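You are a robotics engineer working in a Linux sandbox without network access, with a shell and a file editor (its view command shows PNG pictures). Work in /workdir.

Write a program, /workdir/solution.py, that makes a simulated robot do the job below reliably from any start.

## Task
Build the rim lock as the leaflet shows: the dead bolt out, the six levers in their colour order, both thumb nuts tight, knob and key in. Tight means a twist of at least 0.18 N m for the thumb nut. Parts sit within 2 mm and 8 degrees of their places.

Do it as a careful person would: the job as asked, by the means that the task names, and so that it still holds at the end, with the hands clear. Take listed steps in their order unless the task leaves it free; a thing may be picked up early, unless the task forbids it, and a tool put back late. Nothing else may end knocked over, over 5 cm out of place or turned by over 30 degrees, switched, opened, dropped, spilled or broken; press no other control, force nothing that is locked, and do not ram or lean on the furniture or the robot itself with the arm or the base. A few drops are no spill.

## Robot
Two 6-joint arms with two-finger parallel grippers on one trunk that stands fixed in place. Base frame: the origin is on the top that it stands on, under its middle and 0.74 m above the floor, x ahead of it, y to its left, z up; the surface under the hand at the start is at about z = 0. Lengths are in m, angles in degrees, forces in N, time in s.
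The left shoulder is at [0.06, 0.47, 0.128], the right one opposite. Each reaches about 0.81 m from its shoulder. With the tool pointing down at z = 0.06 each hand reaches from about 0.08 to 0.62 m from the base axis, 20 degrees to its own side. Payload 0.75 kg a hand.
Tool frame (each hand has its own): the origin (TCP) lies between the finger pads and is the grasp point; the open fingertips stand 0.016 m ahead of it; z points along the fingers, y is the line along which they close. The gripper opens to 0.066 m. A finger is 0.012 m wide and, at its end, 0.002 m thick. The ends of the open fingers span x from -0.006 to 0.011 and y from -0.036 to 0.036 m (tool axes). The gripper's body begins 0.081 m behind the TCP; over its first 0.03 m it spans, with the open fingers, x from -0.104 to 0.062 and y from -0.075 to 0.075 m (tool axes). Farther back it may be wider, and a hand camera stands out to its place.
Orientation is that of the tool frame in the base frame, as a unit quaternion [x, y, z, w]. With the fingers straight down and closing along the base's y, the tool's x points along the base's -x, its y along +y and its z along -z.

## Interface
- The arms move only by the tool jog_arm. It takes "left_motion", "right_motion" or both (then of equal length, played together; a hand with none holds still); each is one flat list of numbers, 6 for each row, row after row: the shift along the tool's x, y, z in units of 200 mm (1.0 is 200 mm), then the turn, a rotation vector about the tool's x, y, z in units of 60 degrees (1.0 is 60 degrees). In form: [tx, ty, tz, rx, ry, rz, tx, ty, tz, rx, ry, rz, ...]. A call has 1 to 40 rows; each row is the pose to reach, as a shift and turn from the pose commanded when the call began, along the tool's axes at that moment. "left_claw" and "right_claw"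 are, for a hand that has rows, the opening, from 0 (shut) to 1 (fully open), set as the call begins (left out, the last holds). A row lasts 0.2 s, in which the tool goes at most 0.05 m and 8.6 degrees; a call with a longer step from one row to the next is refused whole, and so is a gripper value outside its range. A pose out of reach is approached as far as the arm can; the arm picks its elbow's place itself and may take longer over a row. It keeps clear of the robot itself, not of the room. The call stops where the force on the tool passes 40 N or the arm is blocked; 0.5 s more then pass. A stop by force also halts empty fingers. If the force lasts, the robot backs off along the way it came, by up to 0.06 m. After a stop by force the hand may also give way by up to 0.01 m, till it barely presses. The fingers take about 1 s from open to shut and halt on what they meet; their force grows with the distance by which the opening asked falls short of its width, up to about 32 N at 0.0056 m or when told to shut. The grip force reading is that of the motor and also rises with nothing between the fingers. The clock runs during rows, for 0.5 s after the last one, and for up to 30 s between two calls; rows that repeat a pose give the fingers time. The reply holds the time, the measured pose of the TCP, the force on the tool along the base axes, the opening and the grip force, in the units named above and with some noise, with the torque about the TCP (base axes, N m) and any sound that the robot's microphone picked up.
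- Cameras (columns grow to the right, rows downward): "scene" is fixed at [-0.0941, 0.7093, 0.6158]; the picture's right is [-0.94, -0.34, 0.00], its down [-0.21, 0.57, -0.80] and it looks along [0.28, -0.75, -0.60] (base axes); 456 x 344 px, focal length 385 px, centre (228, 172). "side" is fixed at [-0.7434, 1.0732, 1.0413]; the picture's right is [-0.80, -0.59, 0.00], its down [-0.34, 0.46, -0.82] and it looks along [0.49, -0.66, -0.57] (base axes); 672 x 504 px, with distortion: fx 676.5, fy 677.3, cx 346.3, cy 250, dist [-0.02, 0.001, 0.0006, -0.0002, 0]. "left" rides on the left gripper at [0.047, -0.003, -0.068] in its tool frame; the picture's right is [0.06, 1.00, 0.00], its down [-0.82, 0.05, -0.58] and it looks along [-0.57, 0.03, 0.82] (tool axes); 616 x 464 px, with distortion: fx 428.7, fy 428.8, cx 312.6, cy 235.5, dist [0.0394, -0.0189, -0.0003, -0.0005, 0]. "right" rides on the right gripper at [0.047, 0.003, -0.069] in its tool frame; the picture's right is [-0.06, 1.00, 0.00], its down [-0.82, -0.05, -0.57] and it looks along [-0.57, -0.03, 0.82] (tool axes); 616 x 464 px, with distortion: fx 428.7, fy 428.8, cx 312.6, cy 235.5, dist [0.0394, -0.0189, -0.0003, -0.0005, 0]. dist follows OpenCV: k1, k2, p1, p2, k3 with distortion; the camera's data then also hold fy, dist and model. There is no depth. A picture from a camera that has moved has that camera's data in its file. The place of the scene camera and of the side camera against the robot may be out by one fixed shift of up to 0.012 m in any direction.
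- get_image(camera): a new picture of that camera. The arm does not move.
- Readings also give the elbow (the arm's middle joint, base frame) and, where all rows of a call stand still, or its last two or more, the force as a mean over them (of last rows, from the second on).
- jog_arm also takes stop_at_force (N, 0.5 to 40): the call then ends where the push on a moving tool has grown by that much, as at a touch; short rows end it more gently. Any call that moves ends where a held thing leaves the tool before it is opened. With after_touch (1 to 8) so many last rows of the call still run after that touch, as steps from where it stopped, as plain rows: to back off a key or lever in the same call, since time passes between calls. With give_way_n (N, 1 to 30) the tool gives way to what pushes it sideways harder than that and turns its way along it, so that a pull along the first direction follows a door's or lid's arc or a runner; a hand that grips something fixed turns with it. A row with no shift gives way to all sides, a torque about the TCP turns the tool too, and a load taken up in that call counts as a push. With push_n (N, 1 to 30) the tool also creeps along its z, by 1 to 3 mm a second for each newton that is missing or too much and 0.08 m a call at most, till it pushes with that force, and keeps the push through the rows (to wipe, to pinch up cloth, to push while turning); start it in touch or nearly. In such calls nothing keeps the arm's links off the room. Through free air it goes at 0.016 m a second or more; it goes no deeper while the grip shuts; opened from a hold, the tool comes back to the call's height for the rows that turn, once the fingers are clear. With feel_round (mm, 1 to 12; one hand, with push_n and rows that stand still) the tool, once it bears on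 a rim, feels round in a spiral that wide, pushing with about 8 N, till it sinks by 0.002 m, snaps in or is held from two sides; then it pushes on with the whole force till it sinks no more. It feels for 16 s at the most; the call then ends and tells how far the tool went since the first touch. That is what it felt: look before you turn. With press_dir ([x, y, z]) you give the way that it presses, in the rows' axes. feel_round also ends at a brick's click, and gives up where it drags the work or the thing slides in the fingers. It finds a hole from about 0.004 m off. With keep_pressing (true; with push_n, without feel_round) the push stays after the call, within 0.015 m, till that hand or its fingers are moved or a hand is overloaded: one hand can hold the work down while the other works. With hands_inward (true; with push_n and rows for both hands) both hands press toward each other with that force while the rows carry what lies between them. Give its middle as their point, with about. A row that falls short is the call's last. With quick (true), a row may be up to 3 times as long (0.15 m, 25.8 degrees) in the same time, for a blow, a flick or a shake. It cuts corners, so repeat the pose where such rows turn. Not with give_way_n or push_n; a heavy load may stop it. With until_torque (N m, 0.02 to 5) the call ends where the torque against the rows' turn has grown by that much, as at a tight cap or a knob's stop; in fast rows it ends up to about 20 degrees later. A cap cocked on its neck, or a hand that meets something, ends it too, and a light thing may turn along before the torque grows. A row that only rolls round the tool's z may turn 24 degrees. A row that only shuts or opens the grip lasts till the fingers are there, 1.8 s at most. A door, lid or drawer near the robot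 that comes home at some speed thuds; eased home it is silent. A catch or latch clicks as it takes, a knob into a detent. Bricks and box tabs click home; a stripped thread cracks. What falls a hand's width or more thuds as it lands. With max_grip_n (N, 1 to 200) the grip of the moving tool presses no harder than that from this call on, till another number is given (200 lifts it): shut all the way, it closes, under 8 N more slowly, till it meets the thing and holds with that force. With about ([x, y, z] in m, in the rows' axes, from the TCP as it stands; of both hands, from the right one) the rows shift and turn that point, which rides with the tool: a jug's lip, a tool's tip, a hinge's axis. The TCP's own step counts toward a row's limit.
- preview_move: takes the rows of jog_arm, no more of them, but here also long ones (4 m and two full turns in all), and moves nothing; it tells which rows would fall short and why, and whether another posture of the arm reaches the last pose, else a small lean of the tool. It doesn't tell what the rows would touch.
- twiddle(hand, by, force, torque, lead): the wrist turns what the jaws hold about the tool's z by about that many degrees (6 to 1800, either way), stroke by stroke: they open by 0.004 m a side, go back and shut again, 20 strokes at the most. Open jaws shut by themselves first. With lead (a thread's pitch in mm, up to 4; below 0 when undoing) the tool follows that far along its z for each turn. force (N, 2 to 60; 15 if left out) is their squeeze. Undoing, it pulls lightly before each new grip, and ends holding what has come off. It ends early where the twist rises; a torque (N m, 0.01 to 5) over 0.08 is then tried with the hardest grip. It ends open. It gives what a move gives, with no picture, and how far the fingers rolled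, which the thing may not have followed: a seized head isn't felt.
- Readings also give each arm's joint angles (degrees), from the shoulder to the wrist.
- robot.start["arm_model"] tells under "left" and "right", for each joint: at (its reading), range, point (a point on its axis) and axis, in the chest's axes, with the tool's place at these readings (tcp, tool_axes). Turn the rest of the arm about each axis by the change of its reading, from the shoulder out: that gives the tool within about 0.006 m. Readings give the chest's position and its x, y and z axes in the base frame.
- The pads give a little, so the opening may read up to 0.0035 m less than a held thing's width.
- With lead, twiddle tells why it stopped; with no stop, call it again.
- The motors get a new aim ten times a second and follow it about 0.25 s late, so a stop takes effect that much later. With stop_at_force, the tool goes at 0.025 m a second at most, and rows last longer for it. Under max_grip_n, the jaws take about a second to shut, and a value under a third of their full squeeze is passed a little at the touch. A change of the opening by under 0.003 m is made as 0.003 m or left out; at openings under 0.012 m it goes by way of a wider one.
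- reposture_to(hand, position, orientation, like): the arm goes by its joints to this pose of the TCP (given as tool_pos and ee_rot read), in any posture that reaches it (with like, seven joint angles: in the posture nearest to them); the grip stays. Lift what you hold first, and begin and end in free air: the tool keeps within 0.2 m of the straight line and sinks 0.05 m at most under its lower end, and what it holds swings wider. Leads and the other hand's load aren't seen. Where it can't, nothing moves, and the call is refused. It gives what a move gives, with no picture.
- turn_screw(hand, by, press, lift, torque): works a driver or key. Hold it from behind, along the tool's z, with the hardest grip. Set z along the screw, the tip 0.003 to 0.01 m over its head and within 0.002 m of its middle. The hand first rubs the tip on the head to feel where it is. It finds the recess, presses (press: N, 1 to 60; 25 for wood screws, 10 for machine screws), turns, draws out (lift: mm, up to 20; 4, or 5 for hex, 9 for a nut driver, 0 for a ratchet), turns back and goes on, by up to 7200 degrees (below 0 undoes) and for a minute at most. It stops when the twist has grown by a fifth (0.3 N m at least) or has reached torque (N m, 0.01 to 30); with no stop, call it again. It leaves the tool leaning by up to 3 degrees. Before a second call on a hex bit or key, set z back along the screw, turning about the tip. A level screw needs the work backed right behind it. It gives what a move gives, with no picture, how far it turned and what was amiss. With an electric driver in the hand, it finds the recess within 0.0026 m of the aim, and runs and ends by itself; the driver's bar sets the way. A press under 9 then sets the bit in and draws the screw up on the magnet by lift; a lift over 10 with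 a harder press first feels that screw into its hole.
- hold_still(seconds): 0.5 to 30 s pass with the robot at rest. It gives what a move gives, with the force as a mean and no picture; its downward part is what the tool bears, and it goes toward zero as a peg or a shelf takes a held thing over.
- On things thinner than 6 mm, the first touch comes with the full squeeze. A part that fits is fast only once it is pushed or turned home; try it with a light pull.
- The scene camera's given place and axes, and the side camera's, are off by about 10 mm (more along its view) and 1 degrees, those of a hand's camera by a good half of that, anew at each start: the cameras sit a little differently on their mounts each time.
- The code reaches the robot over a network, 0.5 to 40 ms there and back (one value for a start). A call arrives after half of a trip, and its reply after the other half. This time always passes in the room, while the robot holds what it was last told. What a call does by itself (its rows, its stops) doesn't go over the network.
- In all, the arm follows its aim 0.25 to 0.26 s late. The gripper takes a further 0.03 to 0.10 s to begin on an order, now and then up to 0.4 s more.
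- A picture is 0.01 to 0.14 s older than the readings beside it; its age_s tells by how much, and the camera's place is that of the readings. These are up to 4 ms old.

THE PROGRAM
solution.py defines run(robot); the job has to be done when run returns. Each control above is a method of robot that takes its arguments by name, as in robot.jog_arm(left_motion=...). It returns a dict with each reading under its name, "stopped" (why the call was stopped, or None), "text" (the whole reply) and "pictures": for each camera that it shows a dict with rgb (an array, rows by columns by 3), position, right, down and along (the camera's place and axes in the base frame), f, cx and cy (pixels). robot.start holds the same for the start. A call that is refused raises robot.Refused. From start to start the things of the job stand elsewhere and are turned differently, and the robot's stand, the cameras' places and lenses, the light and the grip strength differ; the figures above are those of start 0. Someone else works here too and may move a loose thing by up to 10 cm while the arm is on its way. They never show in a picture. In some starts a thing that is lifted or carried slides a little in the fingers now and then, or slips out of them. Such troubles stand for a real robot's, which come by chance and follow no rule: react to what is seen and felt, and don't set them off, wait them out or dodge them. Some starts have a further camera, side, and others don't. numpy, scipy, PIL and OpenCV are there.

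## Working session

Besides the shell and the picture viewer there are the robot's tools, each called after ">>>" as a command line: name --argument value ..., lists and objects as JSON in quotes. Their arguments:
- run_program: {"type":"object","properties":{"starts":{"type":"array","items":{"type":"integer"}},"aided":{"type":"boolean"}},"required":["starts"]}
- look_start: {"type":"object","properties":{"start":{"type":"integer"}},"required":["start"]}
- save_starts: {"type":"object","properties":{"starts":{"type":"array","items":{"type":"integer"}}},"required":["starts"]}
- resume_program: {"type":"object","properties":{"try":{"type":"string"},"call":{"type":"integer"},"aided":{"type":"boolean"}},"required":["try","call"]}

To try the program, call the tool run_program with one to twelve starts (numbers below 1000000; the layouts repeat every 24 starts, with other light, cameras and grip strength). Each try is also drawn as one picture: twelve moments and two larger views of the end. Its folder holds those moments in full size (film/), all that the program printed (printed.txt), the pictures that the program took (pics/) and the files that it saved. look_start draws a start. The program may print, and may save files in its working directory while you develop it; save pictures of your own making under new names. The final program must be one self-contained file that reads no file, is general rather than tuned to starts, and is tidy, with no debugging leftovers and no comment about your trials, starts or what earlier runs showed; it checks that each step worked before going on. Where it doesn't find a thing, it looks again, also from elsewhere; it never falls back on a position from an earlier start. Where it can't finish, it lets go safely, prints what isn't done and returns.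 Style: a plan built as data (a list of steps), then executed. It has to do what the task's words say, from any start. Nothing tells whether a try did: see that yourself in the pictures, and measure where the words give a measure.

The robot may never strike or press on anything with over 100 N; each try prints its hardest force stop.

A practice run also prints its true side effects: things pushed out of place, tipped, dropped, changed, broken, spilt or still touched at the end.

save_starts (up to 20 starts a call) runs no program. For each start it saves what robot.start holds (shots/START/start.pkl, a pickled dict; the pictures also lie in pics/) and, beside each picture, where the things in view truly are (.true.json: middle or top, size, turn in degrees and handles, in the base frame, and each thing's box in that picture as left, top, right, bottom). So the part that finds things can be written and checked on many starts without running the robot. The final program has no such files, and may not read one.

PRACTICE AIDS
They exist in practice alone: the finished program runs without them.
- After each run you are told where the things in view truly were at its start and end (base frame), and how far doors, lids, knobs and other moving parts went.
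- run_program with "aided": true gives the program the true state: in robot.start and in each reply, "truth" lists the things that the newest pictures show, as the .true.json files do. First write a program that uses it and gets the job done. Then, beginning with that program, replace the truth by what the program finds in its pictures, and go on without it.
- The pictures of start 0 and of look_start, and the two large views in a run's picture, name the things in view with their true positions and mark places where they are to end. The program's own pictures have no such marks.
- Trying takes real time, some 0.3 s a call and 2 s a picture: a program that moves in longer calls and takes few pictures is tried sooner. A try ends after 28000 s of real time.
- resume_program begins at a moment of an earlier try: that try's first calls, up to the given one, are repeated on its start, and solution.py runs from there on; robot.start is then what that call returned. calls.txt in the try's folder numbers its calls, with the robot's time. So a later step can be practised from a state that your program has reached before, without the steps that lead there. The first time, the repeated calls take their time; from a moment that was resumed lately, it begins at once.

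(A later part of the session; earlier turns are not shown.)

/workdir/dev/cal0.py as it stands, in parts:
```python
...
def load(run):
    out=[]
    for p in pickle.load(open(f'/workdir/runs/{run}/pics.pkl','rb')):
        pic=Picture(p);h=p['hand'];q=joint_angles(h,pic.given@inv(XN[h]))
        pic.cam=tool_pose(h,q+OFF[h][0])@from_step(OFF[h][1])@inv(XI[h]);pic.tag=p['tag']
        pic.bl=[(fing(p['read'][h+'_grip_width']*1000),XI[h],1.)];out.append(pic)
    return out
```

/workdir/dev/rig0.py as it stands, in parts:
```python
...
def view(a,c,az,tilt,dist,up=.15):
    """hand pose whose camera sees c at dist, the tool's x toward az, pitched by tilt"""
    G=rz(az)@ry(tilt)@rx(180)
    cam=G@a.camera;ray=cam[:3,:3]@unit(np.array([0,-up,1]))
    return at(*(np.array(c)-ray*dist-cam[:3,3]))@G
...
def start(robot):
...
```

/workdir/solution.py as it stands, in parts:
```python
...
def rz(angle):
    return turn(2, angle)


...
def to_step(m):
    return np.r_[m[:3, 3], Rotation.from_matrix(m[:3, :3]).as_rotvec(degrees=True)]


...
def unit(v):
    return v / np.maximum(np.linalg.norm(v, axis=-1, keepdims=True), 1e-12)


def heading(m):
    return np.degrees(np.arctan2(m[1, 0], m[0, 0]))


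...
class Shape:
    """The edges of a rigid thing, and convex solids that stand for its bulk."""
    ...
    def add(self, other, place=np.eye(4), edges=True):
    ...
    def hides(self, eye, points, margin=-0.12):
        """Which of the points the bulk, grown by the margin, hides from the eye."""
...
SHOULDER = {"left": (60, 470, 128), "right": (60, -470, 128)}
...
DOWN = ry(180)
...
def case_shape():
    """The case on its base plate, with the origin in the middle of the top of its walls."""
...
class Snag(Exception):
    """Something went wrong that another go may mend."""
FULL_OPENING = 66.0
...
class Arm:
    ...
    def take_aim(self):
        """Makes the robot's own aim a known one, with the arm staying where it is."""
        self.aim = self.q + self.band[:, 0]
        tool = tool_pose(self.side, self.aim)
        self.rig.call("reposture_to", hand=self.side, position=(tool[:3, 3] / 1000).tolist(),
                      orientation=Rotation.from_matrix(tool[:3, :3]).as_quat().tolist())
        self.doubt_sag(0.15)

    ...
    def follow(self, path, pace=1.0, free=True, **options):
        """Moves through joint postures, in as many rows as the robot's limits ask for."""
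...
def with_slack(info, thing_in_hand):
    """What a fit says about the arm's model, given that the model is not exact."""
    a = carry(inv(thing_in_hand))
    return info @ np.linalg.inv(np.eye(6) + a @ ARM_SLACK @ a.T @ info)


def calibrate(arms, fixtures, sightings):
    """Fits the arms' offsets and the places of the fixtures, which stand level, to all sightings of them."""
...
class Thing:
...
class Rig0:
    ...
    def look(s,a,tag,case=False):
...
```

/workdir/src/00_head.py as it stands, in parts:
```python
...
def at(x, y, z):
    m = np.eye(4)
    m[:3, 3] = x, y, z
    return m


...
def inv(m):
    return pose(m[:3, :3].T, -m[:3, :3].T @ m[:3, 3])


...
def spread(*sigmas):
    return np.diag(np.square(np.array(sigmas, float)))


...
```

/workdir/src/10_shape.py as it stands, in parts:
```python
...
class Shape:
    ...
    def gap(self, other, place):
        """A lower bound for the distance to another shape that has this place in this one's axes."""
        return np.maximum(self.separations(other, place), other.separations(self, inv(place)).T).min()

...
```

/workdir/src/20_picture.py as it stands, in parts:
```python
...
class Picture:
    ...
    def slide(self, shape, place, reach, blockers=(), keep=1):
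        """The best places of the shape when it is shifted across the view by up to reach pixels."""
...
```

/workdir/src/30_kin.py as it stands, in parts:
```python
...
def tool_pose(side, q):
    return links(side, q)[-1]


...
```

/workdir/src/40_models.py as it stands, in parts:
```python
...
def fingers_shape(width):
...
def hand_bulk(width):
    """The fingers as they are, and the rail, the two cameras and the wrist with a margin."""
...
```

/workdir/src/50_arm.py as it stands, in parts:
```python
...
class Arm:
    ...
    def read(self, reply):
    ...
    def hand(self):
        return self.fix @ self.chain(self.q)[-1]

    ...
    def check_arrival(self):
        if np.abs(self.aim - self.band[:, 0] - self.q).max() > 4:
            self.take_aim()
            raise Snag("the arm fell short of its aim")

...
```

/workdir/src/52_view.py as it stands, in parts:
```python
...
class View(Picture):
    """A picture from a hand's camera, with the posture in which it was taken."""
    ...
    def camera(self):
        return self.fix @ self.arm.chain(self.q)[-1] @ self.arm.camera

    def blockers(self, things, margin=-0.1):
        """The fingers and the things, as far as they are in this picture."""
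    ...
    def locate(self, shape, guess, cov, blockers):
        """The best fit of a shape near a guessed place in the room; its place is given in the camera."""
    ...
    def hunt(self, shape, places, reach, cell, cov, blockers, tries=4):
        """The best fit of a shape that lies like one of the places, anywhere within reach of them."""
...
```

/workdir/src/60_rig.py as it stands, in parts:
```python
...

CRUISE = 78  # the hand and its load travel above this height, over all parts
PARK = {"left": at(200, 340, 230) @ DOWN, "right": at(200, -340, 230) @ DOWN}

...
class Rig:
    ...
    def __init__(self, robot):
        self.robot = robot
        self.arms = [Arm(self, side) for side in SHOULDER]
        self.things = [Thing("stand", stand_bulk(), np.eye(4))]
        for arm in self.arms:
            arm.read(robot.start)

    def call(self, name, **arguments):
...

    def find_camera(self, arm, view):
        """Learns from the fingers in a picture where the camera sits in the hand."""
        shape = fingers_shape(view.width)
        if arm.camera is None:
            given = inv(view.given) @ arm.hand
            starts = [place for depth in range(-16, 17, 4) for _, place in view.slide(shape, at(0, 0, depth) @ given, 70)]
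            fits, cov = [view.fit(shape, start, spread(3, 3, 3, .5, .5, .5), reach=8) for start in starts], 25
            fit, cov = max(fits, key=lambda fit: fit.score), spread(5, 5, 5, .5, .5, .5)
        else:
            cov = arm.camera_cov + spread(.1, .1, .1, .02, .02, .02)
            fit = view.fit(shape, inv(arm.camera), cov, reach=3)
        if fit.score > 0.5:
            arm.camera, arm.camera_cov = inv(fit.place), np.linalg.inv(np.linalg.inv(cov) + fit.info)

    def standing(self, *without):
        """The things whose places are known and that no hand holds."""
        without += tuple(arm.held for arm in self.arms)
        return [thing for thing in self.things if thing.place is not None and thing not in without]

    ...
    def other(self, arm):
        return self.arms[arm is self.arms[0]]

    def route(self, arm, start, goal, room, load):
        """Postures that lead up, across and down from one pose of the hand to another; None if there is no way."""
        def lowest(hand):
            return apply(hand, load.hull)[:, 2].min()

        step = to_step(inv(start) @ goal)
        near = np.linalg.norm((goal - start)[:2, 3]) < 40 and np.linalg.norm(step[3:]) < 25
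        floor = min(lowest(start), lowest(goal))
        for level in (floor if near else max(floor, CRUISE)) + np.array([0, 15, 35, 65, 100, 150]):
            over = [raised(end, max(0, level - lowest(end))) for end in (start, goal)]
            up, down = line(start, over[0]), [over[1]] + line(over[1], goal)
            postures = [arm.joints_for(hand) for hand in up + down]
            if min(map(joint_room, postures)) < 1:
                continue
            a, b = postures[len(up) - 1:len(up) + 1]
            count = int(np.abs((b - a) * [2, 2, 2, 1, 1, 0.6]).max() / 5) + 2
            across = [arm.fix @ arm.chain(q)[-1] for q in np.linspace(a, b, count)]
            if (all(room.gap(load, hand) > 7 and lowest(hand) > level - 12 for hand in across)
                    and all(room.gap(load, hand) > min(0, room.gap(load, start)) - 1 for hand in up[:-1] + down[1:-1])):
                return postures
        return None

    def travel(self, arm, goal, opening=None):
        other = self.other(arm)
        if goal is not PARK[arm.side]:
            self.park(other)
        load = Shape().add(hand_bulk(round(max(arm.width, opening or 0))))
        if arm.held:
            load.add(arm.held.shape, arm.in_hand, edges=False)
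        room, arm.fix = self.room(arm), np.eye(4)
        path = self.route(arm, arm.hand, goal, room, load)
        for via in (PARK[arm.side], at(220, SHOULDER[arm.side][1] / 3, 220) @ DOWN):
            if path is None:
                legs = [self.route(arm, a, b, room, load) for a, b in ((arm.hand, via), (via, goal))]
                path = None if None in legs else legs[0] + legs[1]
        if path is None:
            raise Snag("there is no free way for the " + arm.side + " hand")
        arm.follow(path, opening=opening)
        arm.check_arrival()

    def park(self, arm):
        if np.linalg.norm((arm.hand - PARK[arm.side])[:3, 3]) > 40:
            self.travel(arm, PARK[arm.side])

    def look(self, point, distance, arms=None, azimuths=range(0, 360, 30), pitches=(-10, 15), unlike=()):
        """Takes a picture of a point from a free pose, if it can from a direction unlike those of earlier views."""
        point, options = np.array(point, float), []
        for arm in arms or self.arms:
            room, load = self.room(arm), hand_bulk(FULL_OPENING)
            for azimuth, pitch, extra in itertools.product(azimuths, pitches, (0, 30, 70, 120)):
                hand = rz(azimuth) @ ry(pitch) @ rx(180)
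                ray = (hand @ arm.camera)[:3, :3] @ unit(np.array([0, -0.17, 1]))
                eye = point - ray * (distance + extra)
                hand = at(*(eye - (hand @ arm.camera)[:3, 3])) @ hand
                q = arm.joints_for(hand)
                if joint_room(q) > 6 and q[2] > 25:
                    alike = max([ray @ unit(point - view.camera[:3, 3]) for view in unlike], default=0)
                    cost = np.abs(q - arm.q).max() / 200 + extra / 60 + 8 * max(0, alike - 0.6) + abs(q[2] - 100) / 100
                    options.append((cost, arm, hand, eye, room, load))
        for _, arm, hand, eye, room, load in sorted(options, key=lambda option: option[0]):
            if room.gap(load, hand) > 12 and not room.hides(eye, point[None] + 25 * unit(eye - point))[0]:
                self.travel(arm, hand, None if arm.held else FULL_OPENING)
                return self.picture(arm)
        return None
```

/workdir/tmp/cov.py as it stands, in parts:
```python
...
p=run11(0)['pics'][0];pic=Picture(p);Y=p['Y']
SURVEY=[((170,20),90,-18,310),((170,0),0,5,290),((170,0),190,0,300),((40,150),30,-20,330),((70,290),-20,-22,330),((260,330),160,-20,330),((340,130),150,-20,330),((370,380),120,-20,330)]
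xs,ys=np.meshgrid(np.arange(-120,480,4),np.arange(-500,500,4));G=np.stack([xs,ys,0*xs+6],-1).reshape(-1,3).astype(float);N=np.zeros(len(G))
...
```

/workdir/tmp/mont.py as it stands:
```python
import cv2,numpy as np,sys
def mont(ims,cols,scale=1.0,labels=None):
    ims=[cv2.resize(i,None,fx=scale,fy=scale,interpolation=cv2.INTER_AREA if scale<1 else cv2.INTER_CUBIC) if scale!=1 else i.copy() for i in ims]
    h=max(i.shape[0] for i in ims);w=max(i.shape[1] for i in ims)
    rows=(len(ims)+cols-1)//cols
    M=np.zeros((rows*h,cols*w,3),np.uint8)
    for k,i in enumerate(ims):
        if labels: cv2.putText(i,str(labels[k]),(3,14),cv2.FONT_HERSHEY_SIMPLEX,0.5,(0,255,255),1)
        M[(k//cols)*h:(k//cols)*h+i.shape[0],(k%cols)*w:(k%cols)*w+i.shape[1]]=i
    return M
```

View /workdir/start0/pics/000_scene.png

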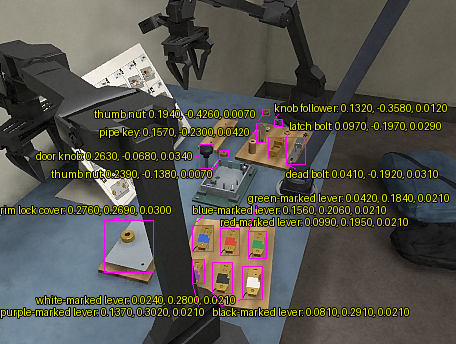

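View /workdir/start0/pics/000_side.png

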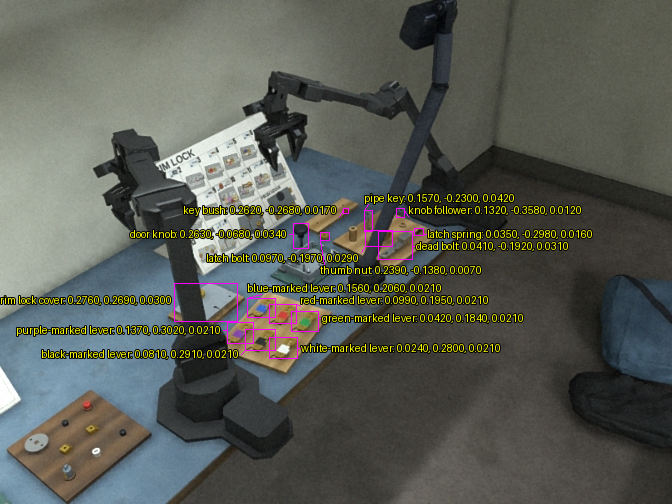

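```bash
cd /workdir; python - <<'E'
import re
p='src/60_rig.py';s=open(p).read()
old=s[s.index("    def find_camera"):s.index("    def standing")]
new='''    def find_camera(self, arm, view):
        """Learns from the fingers in a picture where the camera sits in the hand."""
        shape = fingers_shape(view.width)
        if arm.camera_cov is None:
            arm.camera = inv(tool_pose(arm.side, view.q)) @ view.given
            starts = [place for depth in range(-16, 17, 4)
                      for _, place in view.slide(shape, at(0, 0, depth) @ inv(arm.camera), 70)]
            fits = [view.fit(shape, start, spread(3, 3, 3, .5, .5, .5), reach=8) for start in starts]
            fit, cov = max(fits, key=lambda fit: fit.score), spread(5, 5, 5, .5, .5, .5)
        else:
            cov = arm.camera_cov + spread(.1, .1, .1, .02, .02, .02)
            fit = view.fit(shape, inv(arm.camera), cov, reach=3)
        if fit.score > 0.5:
            arm.camera, arm.camera_cov = inv(fit.place), np.linalg.inv(np.linalg.inv(cov) + fit.info)

'''
s=s.replace(old,new)
s=s.replace("CRUISE = 78  # the hand and its load travel above this height, over all parts\n","CRUISE, HIGH_CRUISE = 78, 170  # the hand and its load travel above these: over all parts, and before the survey\n")
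s=s.replace("""        for arm in self.arms:
            arm.read(robot.start)
""","""        self.cruise = HIGH_CRUISE
        for arm in self.arms:
            arm.read(robot.start)
""")
s=s.replace("max(floor, CRUISE)","max(floor, self.cruise)")
open(p,'w').write(s)
E
python - <<'E'
exec(open('/workdir/dev/lib.py').read())
for s in range(24):
    S=pickle.load(open(f'/workdir/shots/{s}/start.pkl','rb'))
    print(s,np.array(S['left_tool_pos'])*1000,np.array(S['right_tool_pos'])*1000)
E
sed -i 's/((340,130),150,-20,330)/((340,130),150,-10,320),((220,230),110,-15,320)/' tmp/cov.py; python tmp/cov.py; cat shots/0/pics/000_side.true.json | head -c 1200
```

```text
0 [404.6 301.7 218. ] [284.3 -44.1 267.8]
1 [328.  130.4 216.4] [ 370.3 -190.8  217. ]
2 [396.  386.  274.9] [286.   -6.4 214.8]
3 [322.1 144.5 255.2] [ 321.5 -143.2  216.7]
4 [344.8  76.4 241.2] [ 324.6 -137.6  243.4]
5 [373.8 184.7 216.5] [ 328.9 -123.6  216.5]
6 [359.7 212.  217.7] [339.3 -89.4 215.8]
7 [323.3 141.  217.3] [ 373.3 -184.1  217.6]
8 [304.9 179.  247.8] [282.5 -49.  258.5]
9 [302.9 183.1 247.2] [ 332.6 -112.7  254.2]
10 [321.3 148.  246.1] [ 318.4 -150.2  256.5]
11 [320.4 149.1 237.5] [ 321.7 -142.4  216.4]
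12 [348.7 231.  246.3] [347.5 -45.8 215.8]
13 [327.9 131.4 239.5] [ 333.7 -110.1  216.7]
14 [397.6 278.9 217.7] [344.8 -64.7 215.3]
15 [361.7 209.  217.8] [345.3 -59.3 214.8]
16 [355.9 218.7 217.1] [341.1 -88.4 216.3]
17 [313.9 162.1 241.8] [337.6 -95.2 216. ]
18 [328.8 127.7 216.8] [ 319.  -147.5  217.1]
19 [408.  279.2 217.7] [336.8 -97.8 216.2]
20 [341.5  89.1 242.2] [ 355.6 -217.9  217.3]
21 [352.1 225.9 217.5] [342.9 -77.4 215.5]
22 [333.  115.7 216.2] [ 362.6 -205.4  217.5]
23 [305.4 178.9 241.9] [ 327.4 -128.1  216.7]
[163.42  37.6  234.59] [-78.18  33.59  41.03   4.33 122.94  13.61] 99.62033618660388
[267.65   6.11 191.87] [-64.12  34.73  45.64  -4.59 101.78 115.03] 174.78761464011714
[ 87.5  -20.99 208.66] [-86.79  28.43  52.98  -0.    98.6  -96.79] 47.433563685125385
[ 46.34 161.81 254.96] [-102.01   -1.76   89.29   15.3   105.62   50.43] 29.851327177647022
[ 74.75 295.78 255.2 ] [-110.49  -38.18  120.57   22.19   97.24   92.41] 66.35663567494115
[246.88 327.26 254.96] [-33.49 -11.    99.33  -4.9  111.1  -14.47] 156.70391205330037
[290.88 150.48 239.48] [-52.24  13.44  70.78  -3.9  105.01 -22.95] 213.9557070423422
[202.74 257.47 243.17] [-58.43 -10.01  99.57   3.08 105.13  11.99] 156.1018801020062
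[358.19 386.34 254.96] [-23.25   0.5   86.61  12.48 108.73  39.12] 196.0715022145294
{"time_s": 0.0, "things": [{"name": "dead bolt", "centre": [0.041, -0.192, 0.031], "size": [0.12, 0.022, 0.022], "yaw": -94.0, "tilt": 0, "foot_top_z": [0.02, 0.042], "box": [378, 231, 412, 259]}, {"name": "red-marked lever", "centre": [0.099, 0.195, 0.021], "size": [0.077, 0.029, 0.002], "yaw": -79.0, "tilt": 0, "foot_top_z": [0.02, 0.023], "box": [269, 304, 296, 323]}, {"name": "white-marked lever", "centre": [0.024, 0.28, 0.021], "size": [0.077, 0.029, 0.002], "yaw": -79.0, "tilt": 0, "foot_top_z": [0.02, 0.023], "box": [269, 337, 297, 358]}, {"name": "blue-marked lever", "centre": [0.156, 0.206, 0.021], "size": [0.077, 0.029, 0.002], "yaw": -79.0, "tilt": 0, "foot_top_z": [0.02, 0.023], "box": [247, 298, 275, 317]}, {"name": "black-marked lever", "centre": [0.081, 0.291, 0.021], "size": [0.077, 0.029, 0.002], "yaw": -79.0, "tilt": 0, "foot_top_z": [0.02, 0.023], "box": [245, 329, 275, 350]}, {"name": "green-marked lever", "centre": [0.042, 0.184, 0.021], "size": [0.077, 0.029, 0.002], "yaw": -79.0, "tilt": 0, "foot_top_z": [0.02, 0.023], "box": [291, 311, 318, 331]}, {"name": "purple-marked lever", "centre": [0.137, 0.302, 0.021], "size": [0.077, 0.029, 0.002], "yaw": -79.0, "t
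```

```bash
cd /workdir; cat > dev/rec.py <<'E'
# ---- dev recorder
import pickle,time
LOGF=open('log.txt','w',buffering=1)
np.set_printoptions(precision=2,suppress=True,linewidth=220)
def log(*a): print(*a,file=LOGF)
SHOTS=[];T0=time.time()
def _picture(self,arm):
    r=self.robot.get_image(camera=arm.side);shot=r['pictures'][arm.side];v=View(shot,arm);v.number=len(SHOTS)
    SHOTS.append(dict(shot,side=arm.side,q=arm.q.copy(),width=arm.width,truth=r.get('truth'),other=self.other(arm).q.copy(),Y=arm.camera,fix=arm.fix,offsets=arm.offsets.copy()))
    return v
Rig.picture=_picture
def dump(rig,**more):
    pickle.dump(dict(pics=SHOTS,arms={a.side:dict(offsets=a.offsets,camera=a.camera,camera_cov=a.camera_cov) for a in rig.arms},**more),open('pics.pkl','wb'))
E
cat > dev/x_survey.py <<'E'
SURVEY=[((170,20),90,-18,310),((170,0),0,5,290),((170,0),190,0,300),((340,130),150,-10,320),((370,380),120,-20,330),((260,330),160,-20,330),((220,230),80,-15,320),((40,150),30,-20,330),((70,290),-20,-22,330)]
def run(robot):
    rig=Rig(robot);case=Thing('case',case_shape());sightings=[]
    def sight(view,fit):
        ih=view.arm.camera@fit.place;sightings.append((view.arm,view.q,case,ih,with_slack(fit.info,ih)));calibrate(rig.arms,[case],sightings)
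    try:
        for arm in rig.arms:
            rig.find_camera(arm,View(robot.start['pictures'][arm.side],arm));arm.take_aim();log(arm.side,arm.camera_cov is not None)
        for arm in rig.arms: rig.park(arm)
        for arm in rig.arms:
            sg=np.sign(SHOULDER[arm.side][1]);seen=False
            for k,((x,y),az,pitch,d) in enumerate(SURVEY):
                view=rig.look((x,y*sg,0),d,[arm],[az*sg],[pitch])
                if view is None: log('skip',k);continue
                rig.find_camera(arm,view)
                if k<3:
                    bl=view.blockers(rig.standing(case))
                    if not seen: fit=view.hunt(case.shape,[at(170,0,32)@rz(a) for a in range(0,360,6)],80,2.5,spread(10,10,10,4,4,4),bl)
                    else: fit=view.locate(case.shape,case.place,spread(8,8,8,3,3,3),bl)
                    M=view.camera@fit.place;log(arm.side,k,round(fit.score,2),to_step(M),round(time.time()-T0))
                    if fit.score>.45:
                        if case.place is None: case.place=at(*M[:2,3],32)@rz(heading(M))
                        seen=True;sight(view,fit)
            for az,pitch,d in((90,10,220),(150,0,230),(30,-10,230),(-30,0,250),(-80,-10,240),(130,-25,200),(60,-20,190)):
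                view=rig.look(case.place[:3,3]-[0,0,12],d,[arm],[az*sg],[pitch])
                if view is None: log('skip',az);continue
                rig.find_camera(arm,view)
                fit=view.locate(case.shape,case.place,spread(5,5,5,3,3,3),view.blockers(rig.standing(case)))
                log(arm.side,az,round(fit.score,2),to_step(inv(case.place)@view.camera@fit.place),round(time.time()-T0))
                if fit.score>.45: sight(view,fit)
        for arm in rig.arms: rig.park(arm)
    finally:
        dump(rig,case=case.place);log('cpu',time.process_time(),'real',time.time()-T0)
E
cat src/*.py dev/rec.py dev/x_survey.py > solution.py
```

```text
(no output)
```

>>> run_program --starts '[1]' --aided true

```text
start 1: the program crashed; ended at 58 s after 32 calls; force stops 0; side effects: none; picture: runs/012_start1/film.png
truly, at the start (base frame, m): dead bolt middle [0.043, -0.191, 0.031], turned -94.0 degrees; red-marked lever middle [0.062, 0.211, 0.021], turned -91.0 degrees; white-marked lever middle [0.006, 0.31, 0.021], turned -91.0 degrees; blue-marked lever middle [0.12, 0.209, 0.021], turned -91.0 degrees; black-marked lever middle [0.064, 0.309, 0.021], turned -91.0 degrees; green-marked lever middle [0.004, 0.212, 0.021], turned -91.0 degrees; purple-marked lever middle [0.122, 0.307, 0.021], turned -91.0 degrees; packing washer middle [0.155, -0.295, 0.022], turned -94.0 degrees; key bush middle [0.37, -0.261, 0.005], turned 47.0 degrees; latch bolt middle [0.099, -0.195, 0.029], turned -94.0 degrees; knob follower middle [0.189, -0.377, 0.012], turned 152.0 degrees; latch spring middle [0.037, -0.297, 0.016], turned 176.0 degrees; rim lock cover middle [0.286, 0.214, 0.03], turned -109.0 degrees; door knob middle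 [0.092, -0.323, 0.025], turned 143.0 degrees; pipe key middle [0.159, -0.228, 0.042], turned -94.0 degrees; thumb nut middle [0.418, -0.254, 0.007], turned 127.0 degrees
truly, at the end (base frame, m): dead bolt middle [0.043, -0.191, 0.031], turned -94.0 degrees; red-marked lever middle [0.062, 0.211, 0.021], turned -91.0 degrees; white-marked lever middle [0.006, 0.31, 0.021], turned -91.0 degrees; blue-marked lever middle [0.12, 0.209, 0.021], turned -91.0 degrees; black-marked lever middle [0.064, 0.309, 0.021], turned -91.0 degrees; green-marked lever middle [0.004, 0.212, 0.021], turned -91.0 degrees; purple-marked lever middle [0.122, 0.307, 0.021], turned -91.0 degrees; packing washer middle [0.155, -0.295, 0.022], turned -94.0 degrees; key bush middle [0.37, -0.261, 0.005], turned 47.0 degrees; latch bolt middle [0.099, -0.195, 0.029], turned -94.0 degrees; knob follower middle [0.189, -0.377, 0.012], turned 152.0 degrees; latch spring middle [0.037, -0.297, 0.016], turned 176.0 degrees; rim lock cover middle [0.286, 0.214, 0.03], turned -109.0 degrees; door knob middle [0.092, -0.323, 0.025], turned 143.0 degrees; pipe key middle [0.159, -0.228, 0.042], turned -94.0 degrees; thumb nut middle [0.418, -0.254, 0.007], turned 127.0 degrees
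Traceback (most recent call last):
  File "solution.py", line 1048, in run
    view=rig.look(case.place[:3,3]-[0,0,12],d,[arm],[az*sg],[pitch])
  File "solution.py", line 1006, in look
    self.travel(arm, hand, None if arm.held else FULL_OPENING)
    ~~~~~~~~~~~^^^^^^^^^^^^^^^^^^^^^^^^^^^^^^^^^^^^^^^^^^^^^^^
  File "solution.py", line 981, in travel
    raise Snag("there is no free way for the " + arm.side + " hand")
<run_path>.Snag: there is no free way for the left hand
```

```bash
cd /workdir; cat runs/012_start1/log.txt; tail -8 runs/012_start1/calls.txt | cut -c1-200
```

```text
left True
right True
skip 0
left 1 0.6 [177.74 -12.89  37.74  -2.13   0.04 -90.53] 9
left 2 0.56 [185.78  -9.12  32.55  -0.57  -0.06 -90.21] 13
left 90 0.61 [-1.21 -0.61 -0.9   0.29  0.1  -0.  ] 26
left 150 0.6 [-0.32  0.2   0.28  0.04  0.14 -0.02] 29
left 30 0.67 [ 0.22  0.24  0.04  0.05 -0.02 -0.08] 32
left -30 0.66 [ 0.14  0.03 -0.23 -0.12 -0.02  0.08] 34
skip -80
skip 130
cpu 3.943601854 real 34.24554491043091
25 44.7 s get_image
26 48.8 s jog_arm
27 48.8 s get_image
28 53.5 s jog_arm
29 54.6 s jog_arm
30 54.7 s get_image
31 58.1 s jog_arm
32 58.2 s get_image
```

```bash
cd /workdir; python - <<'E'
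p='src/60_rig.py';s=open(p).read()
old=s[s.index("    def travel"):s.index("    def park")]
new='''    def way(self, arm, goal, opening=None):
        """A free route from where the hand is, by way of open ground if need be; None if there is none."""
        load = Shape().add(hand_bulk(round(max(arm.width, opening or 0))))
        if arm.held:
            load.add(arm.held.shape, arm.in_hand, edges=False)
        room, middle = self.room(arm), at(220, SHOULDER[arm.side][1] / 3, 220) @ DOWN
        for stops in ([], [PARK[arm.side]], [middle]):
            stops = [arm.hand, *stops, goal]
            legs = [self.route(arm, a, b, room, load) for a, b in zip(stops, stops[1:])]
            if None not in legs:
                return sum(legs, [])
        return None

    def travel(self, arm, goal, opening=None):
        if goal is not PARK[arm.side]:
            self.park(self.other(arm))
        arm.fix = np.eye(4)
        path = self.way(arm, goal, opening)
        if path is None:
            raise Snag("there is no free way for the " + arm.side + " hand")
        arm.follow(path, opening=opening)
        arm.check_arrival()

'''
s=s.replace(old,new)
s=s.replace("""            if room.gap(load, hand) > 12 and not room.hides(eye, point[None] + 25 * unit(eye - point))[0]:
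""","""            hidden = room.hides(eye, point[None] + 25 * unit(eye - point))[0]
            if not hidden and room.gap(load, hand) > 12 and self.way(arm, hand, FULL_OPENING):
""")
open(p,'w').write(s)
E
sed -i 's/((170,20),90,-18,310)/((170,20),90,-12,310)/; s/^            for az,pitch,d in((90,10,220)/            rig.cruise=110\n            for az,pitch,d in((90,10,220)/; s/^            sg=np.sign(SHOULDER\[arm.side\]\[1\]);seen=False/            sg=np.sign(SHOULDER[arm.side][1]);seen=False;rig.cruise=170/' dev/x_survey.py; cat src/*.py dev/rec.py dev/x_survey.py > solution.py
```

```text
(no output)
```

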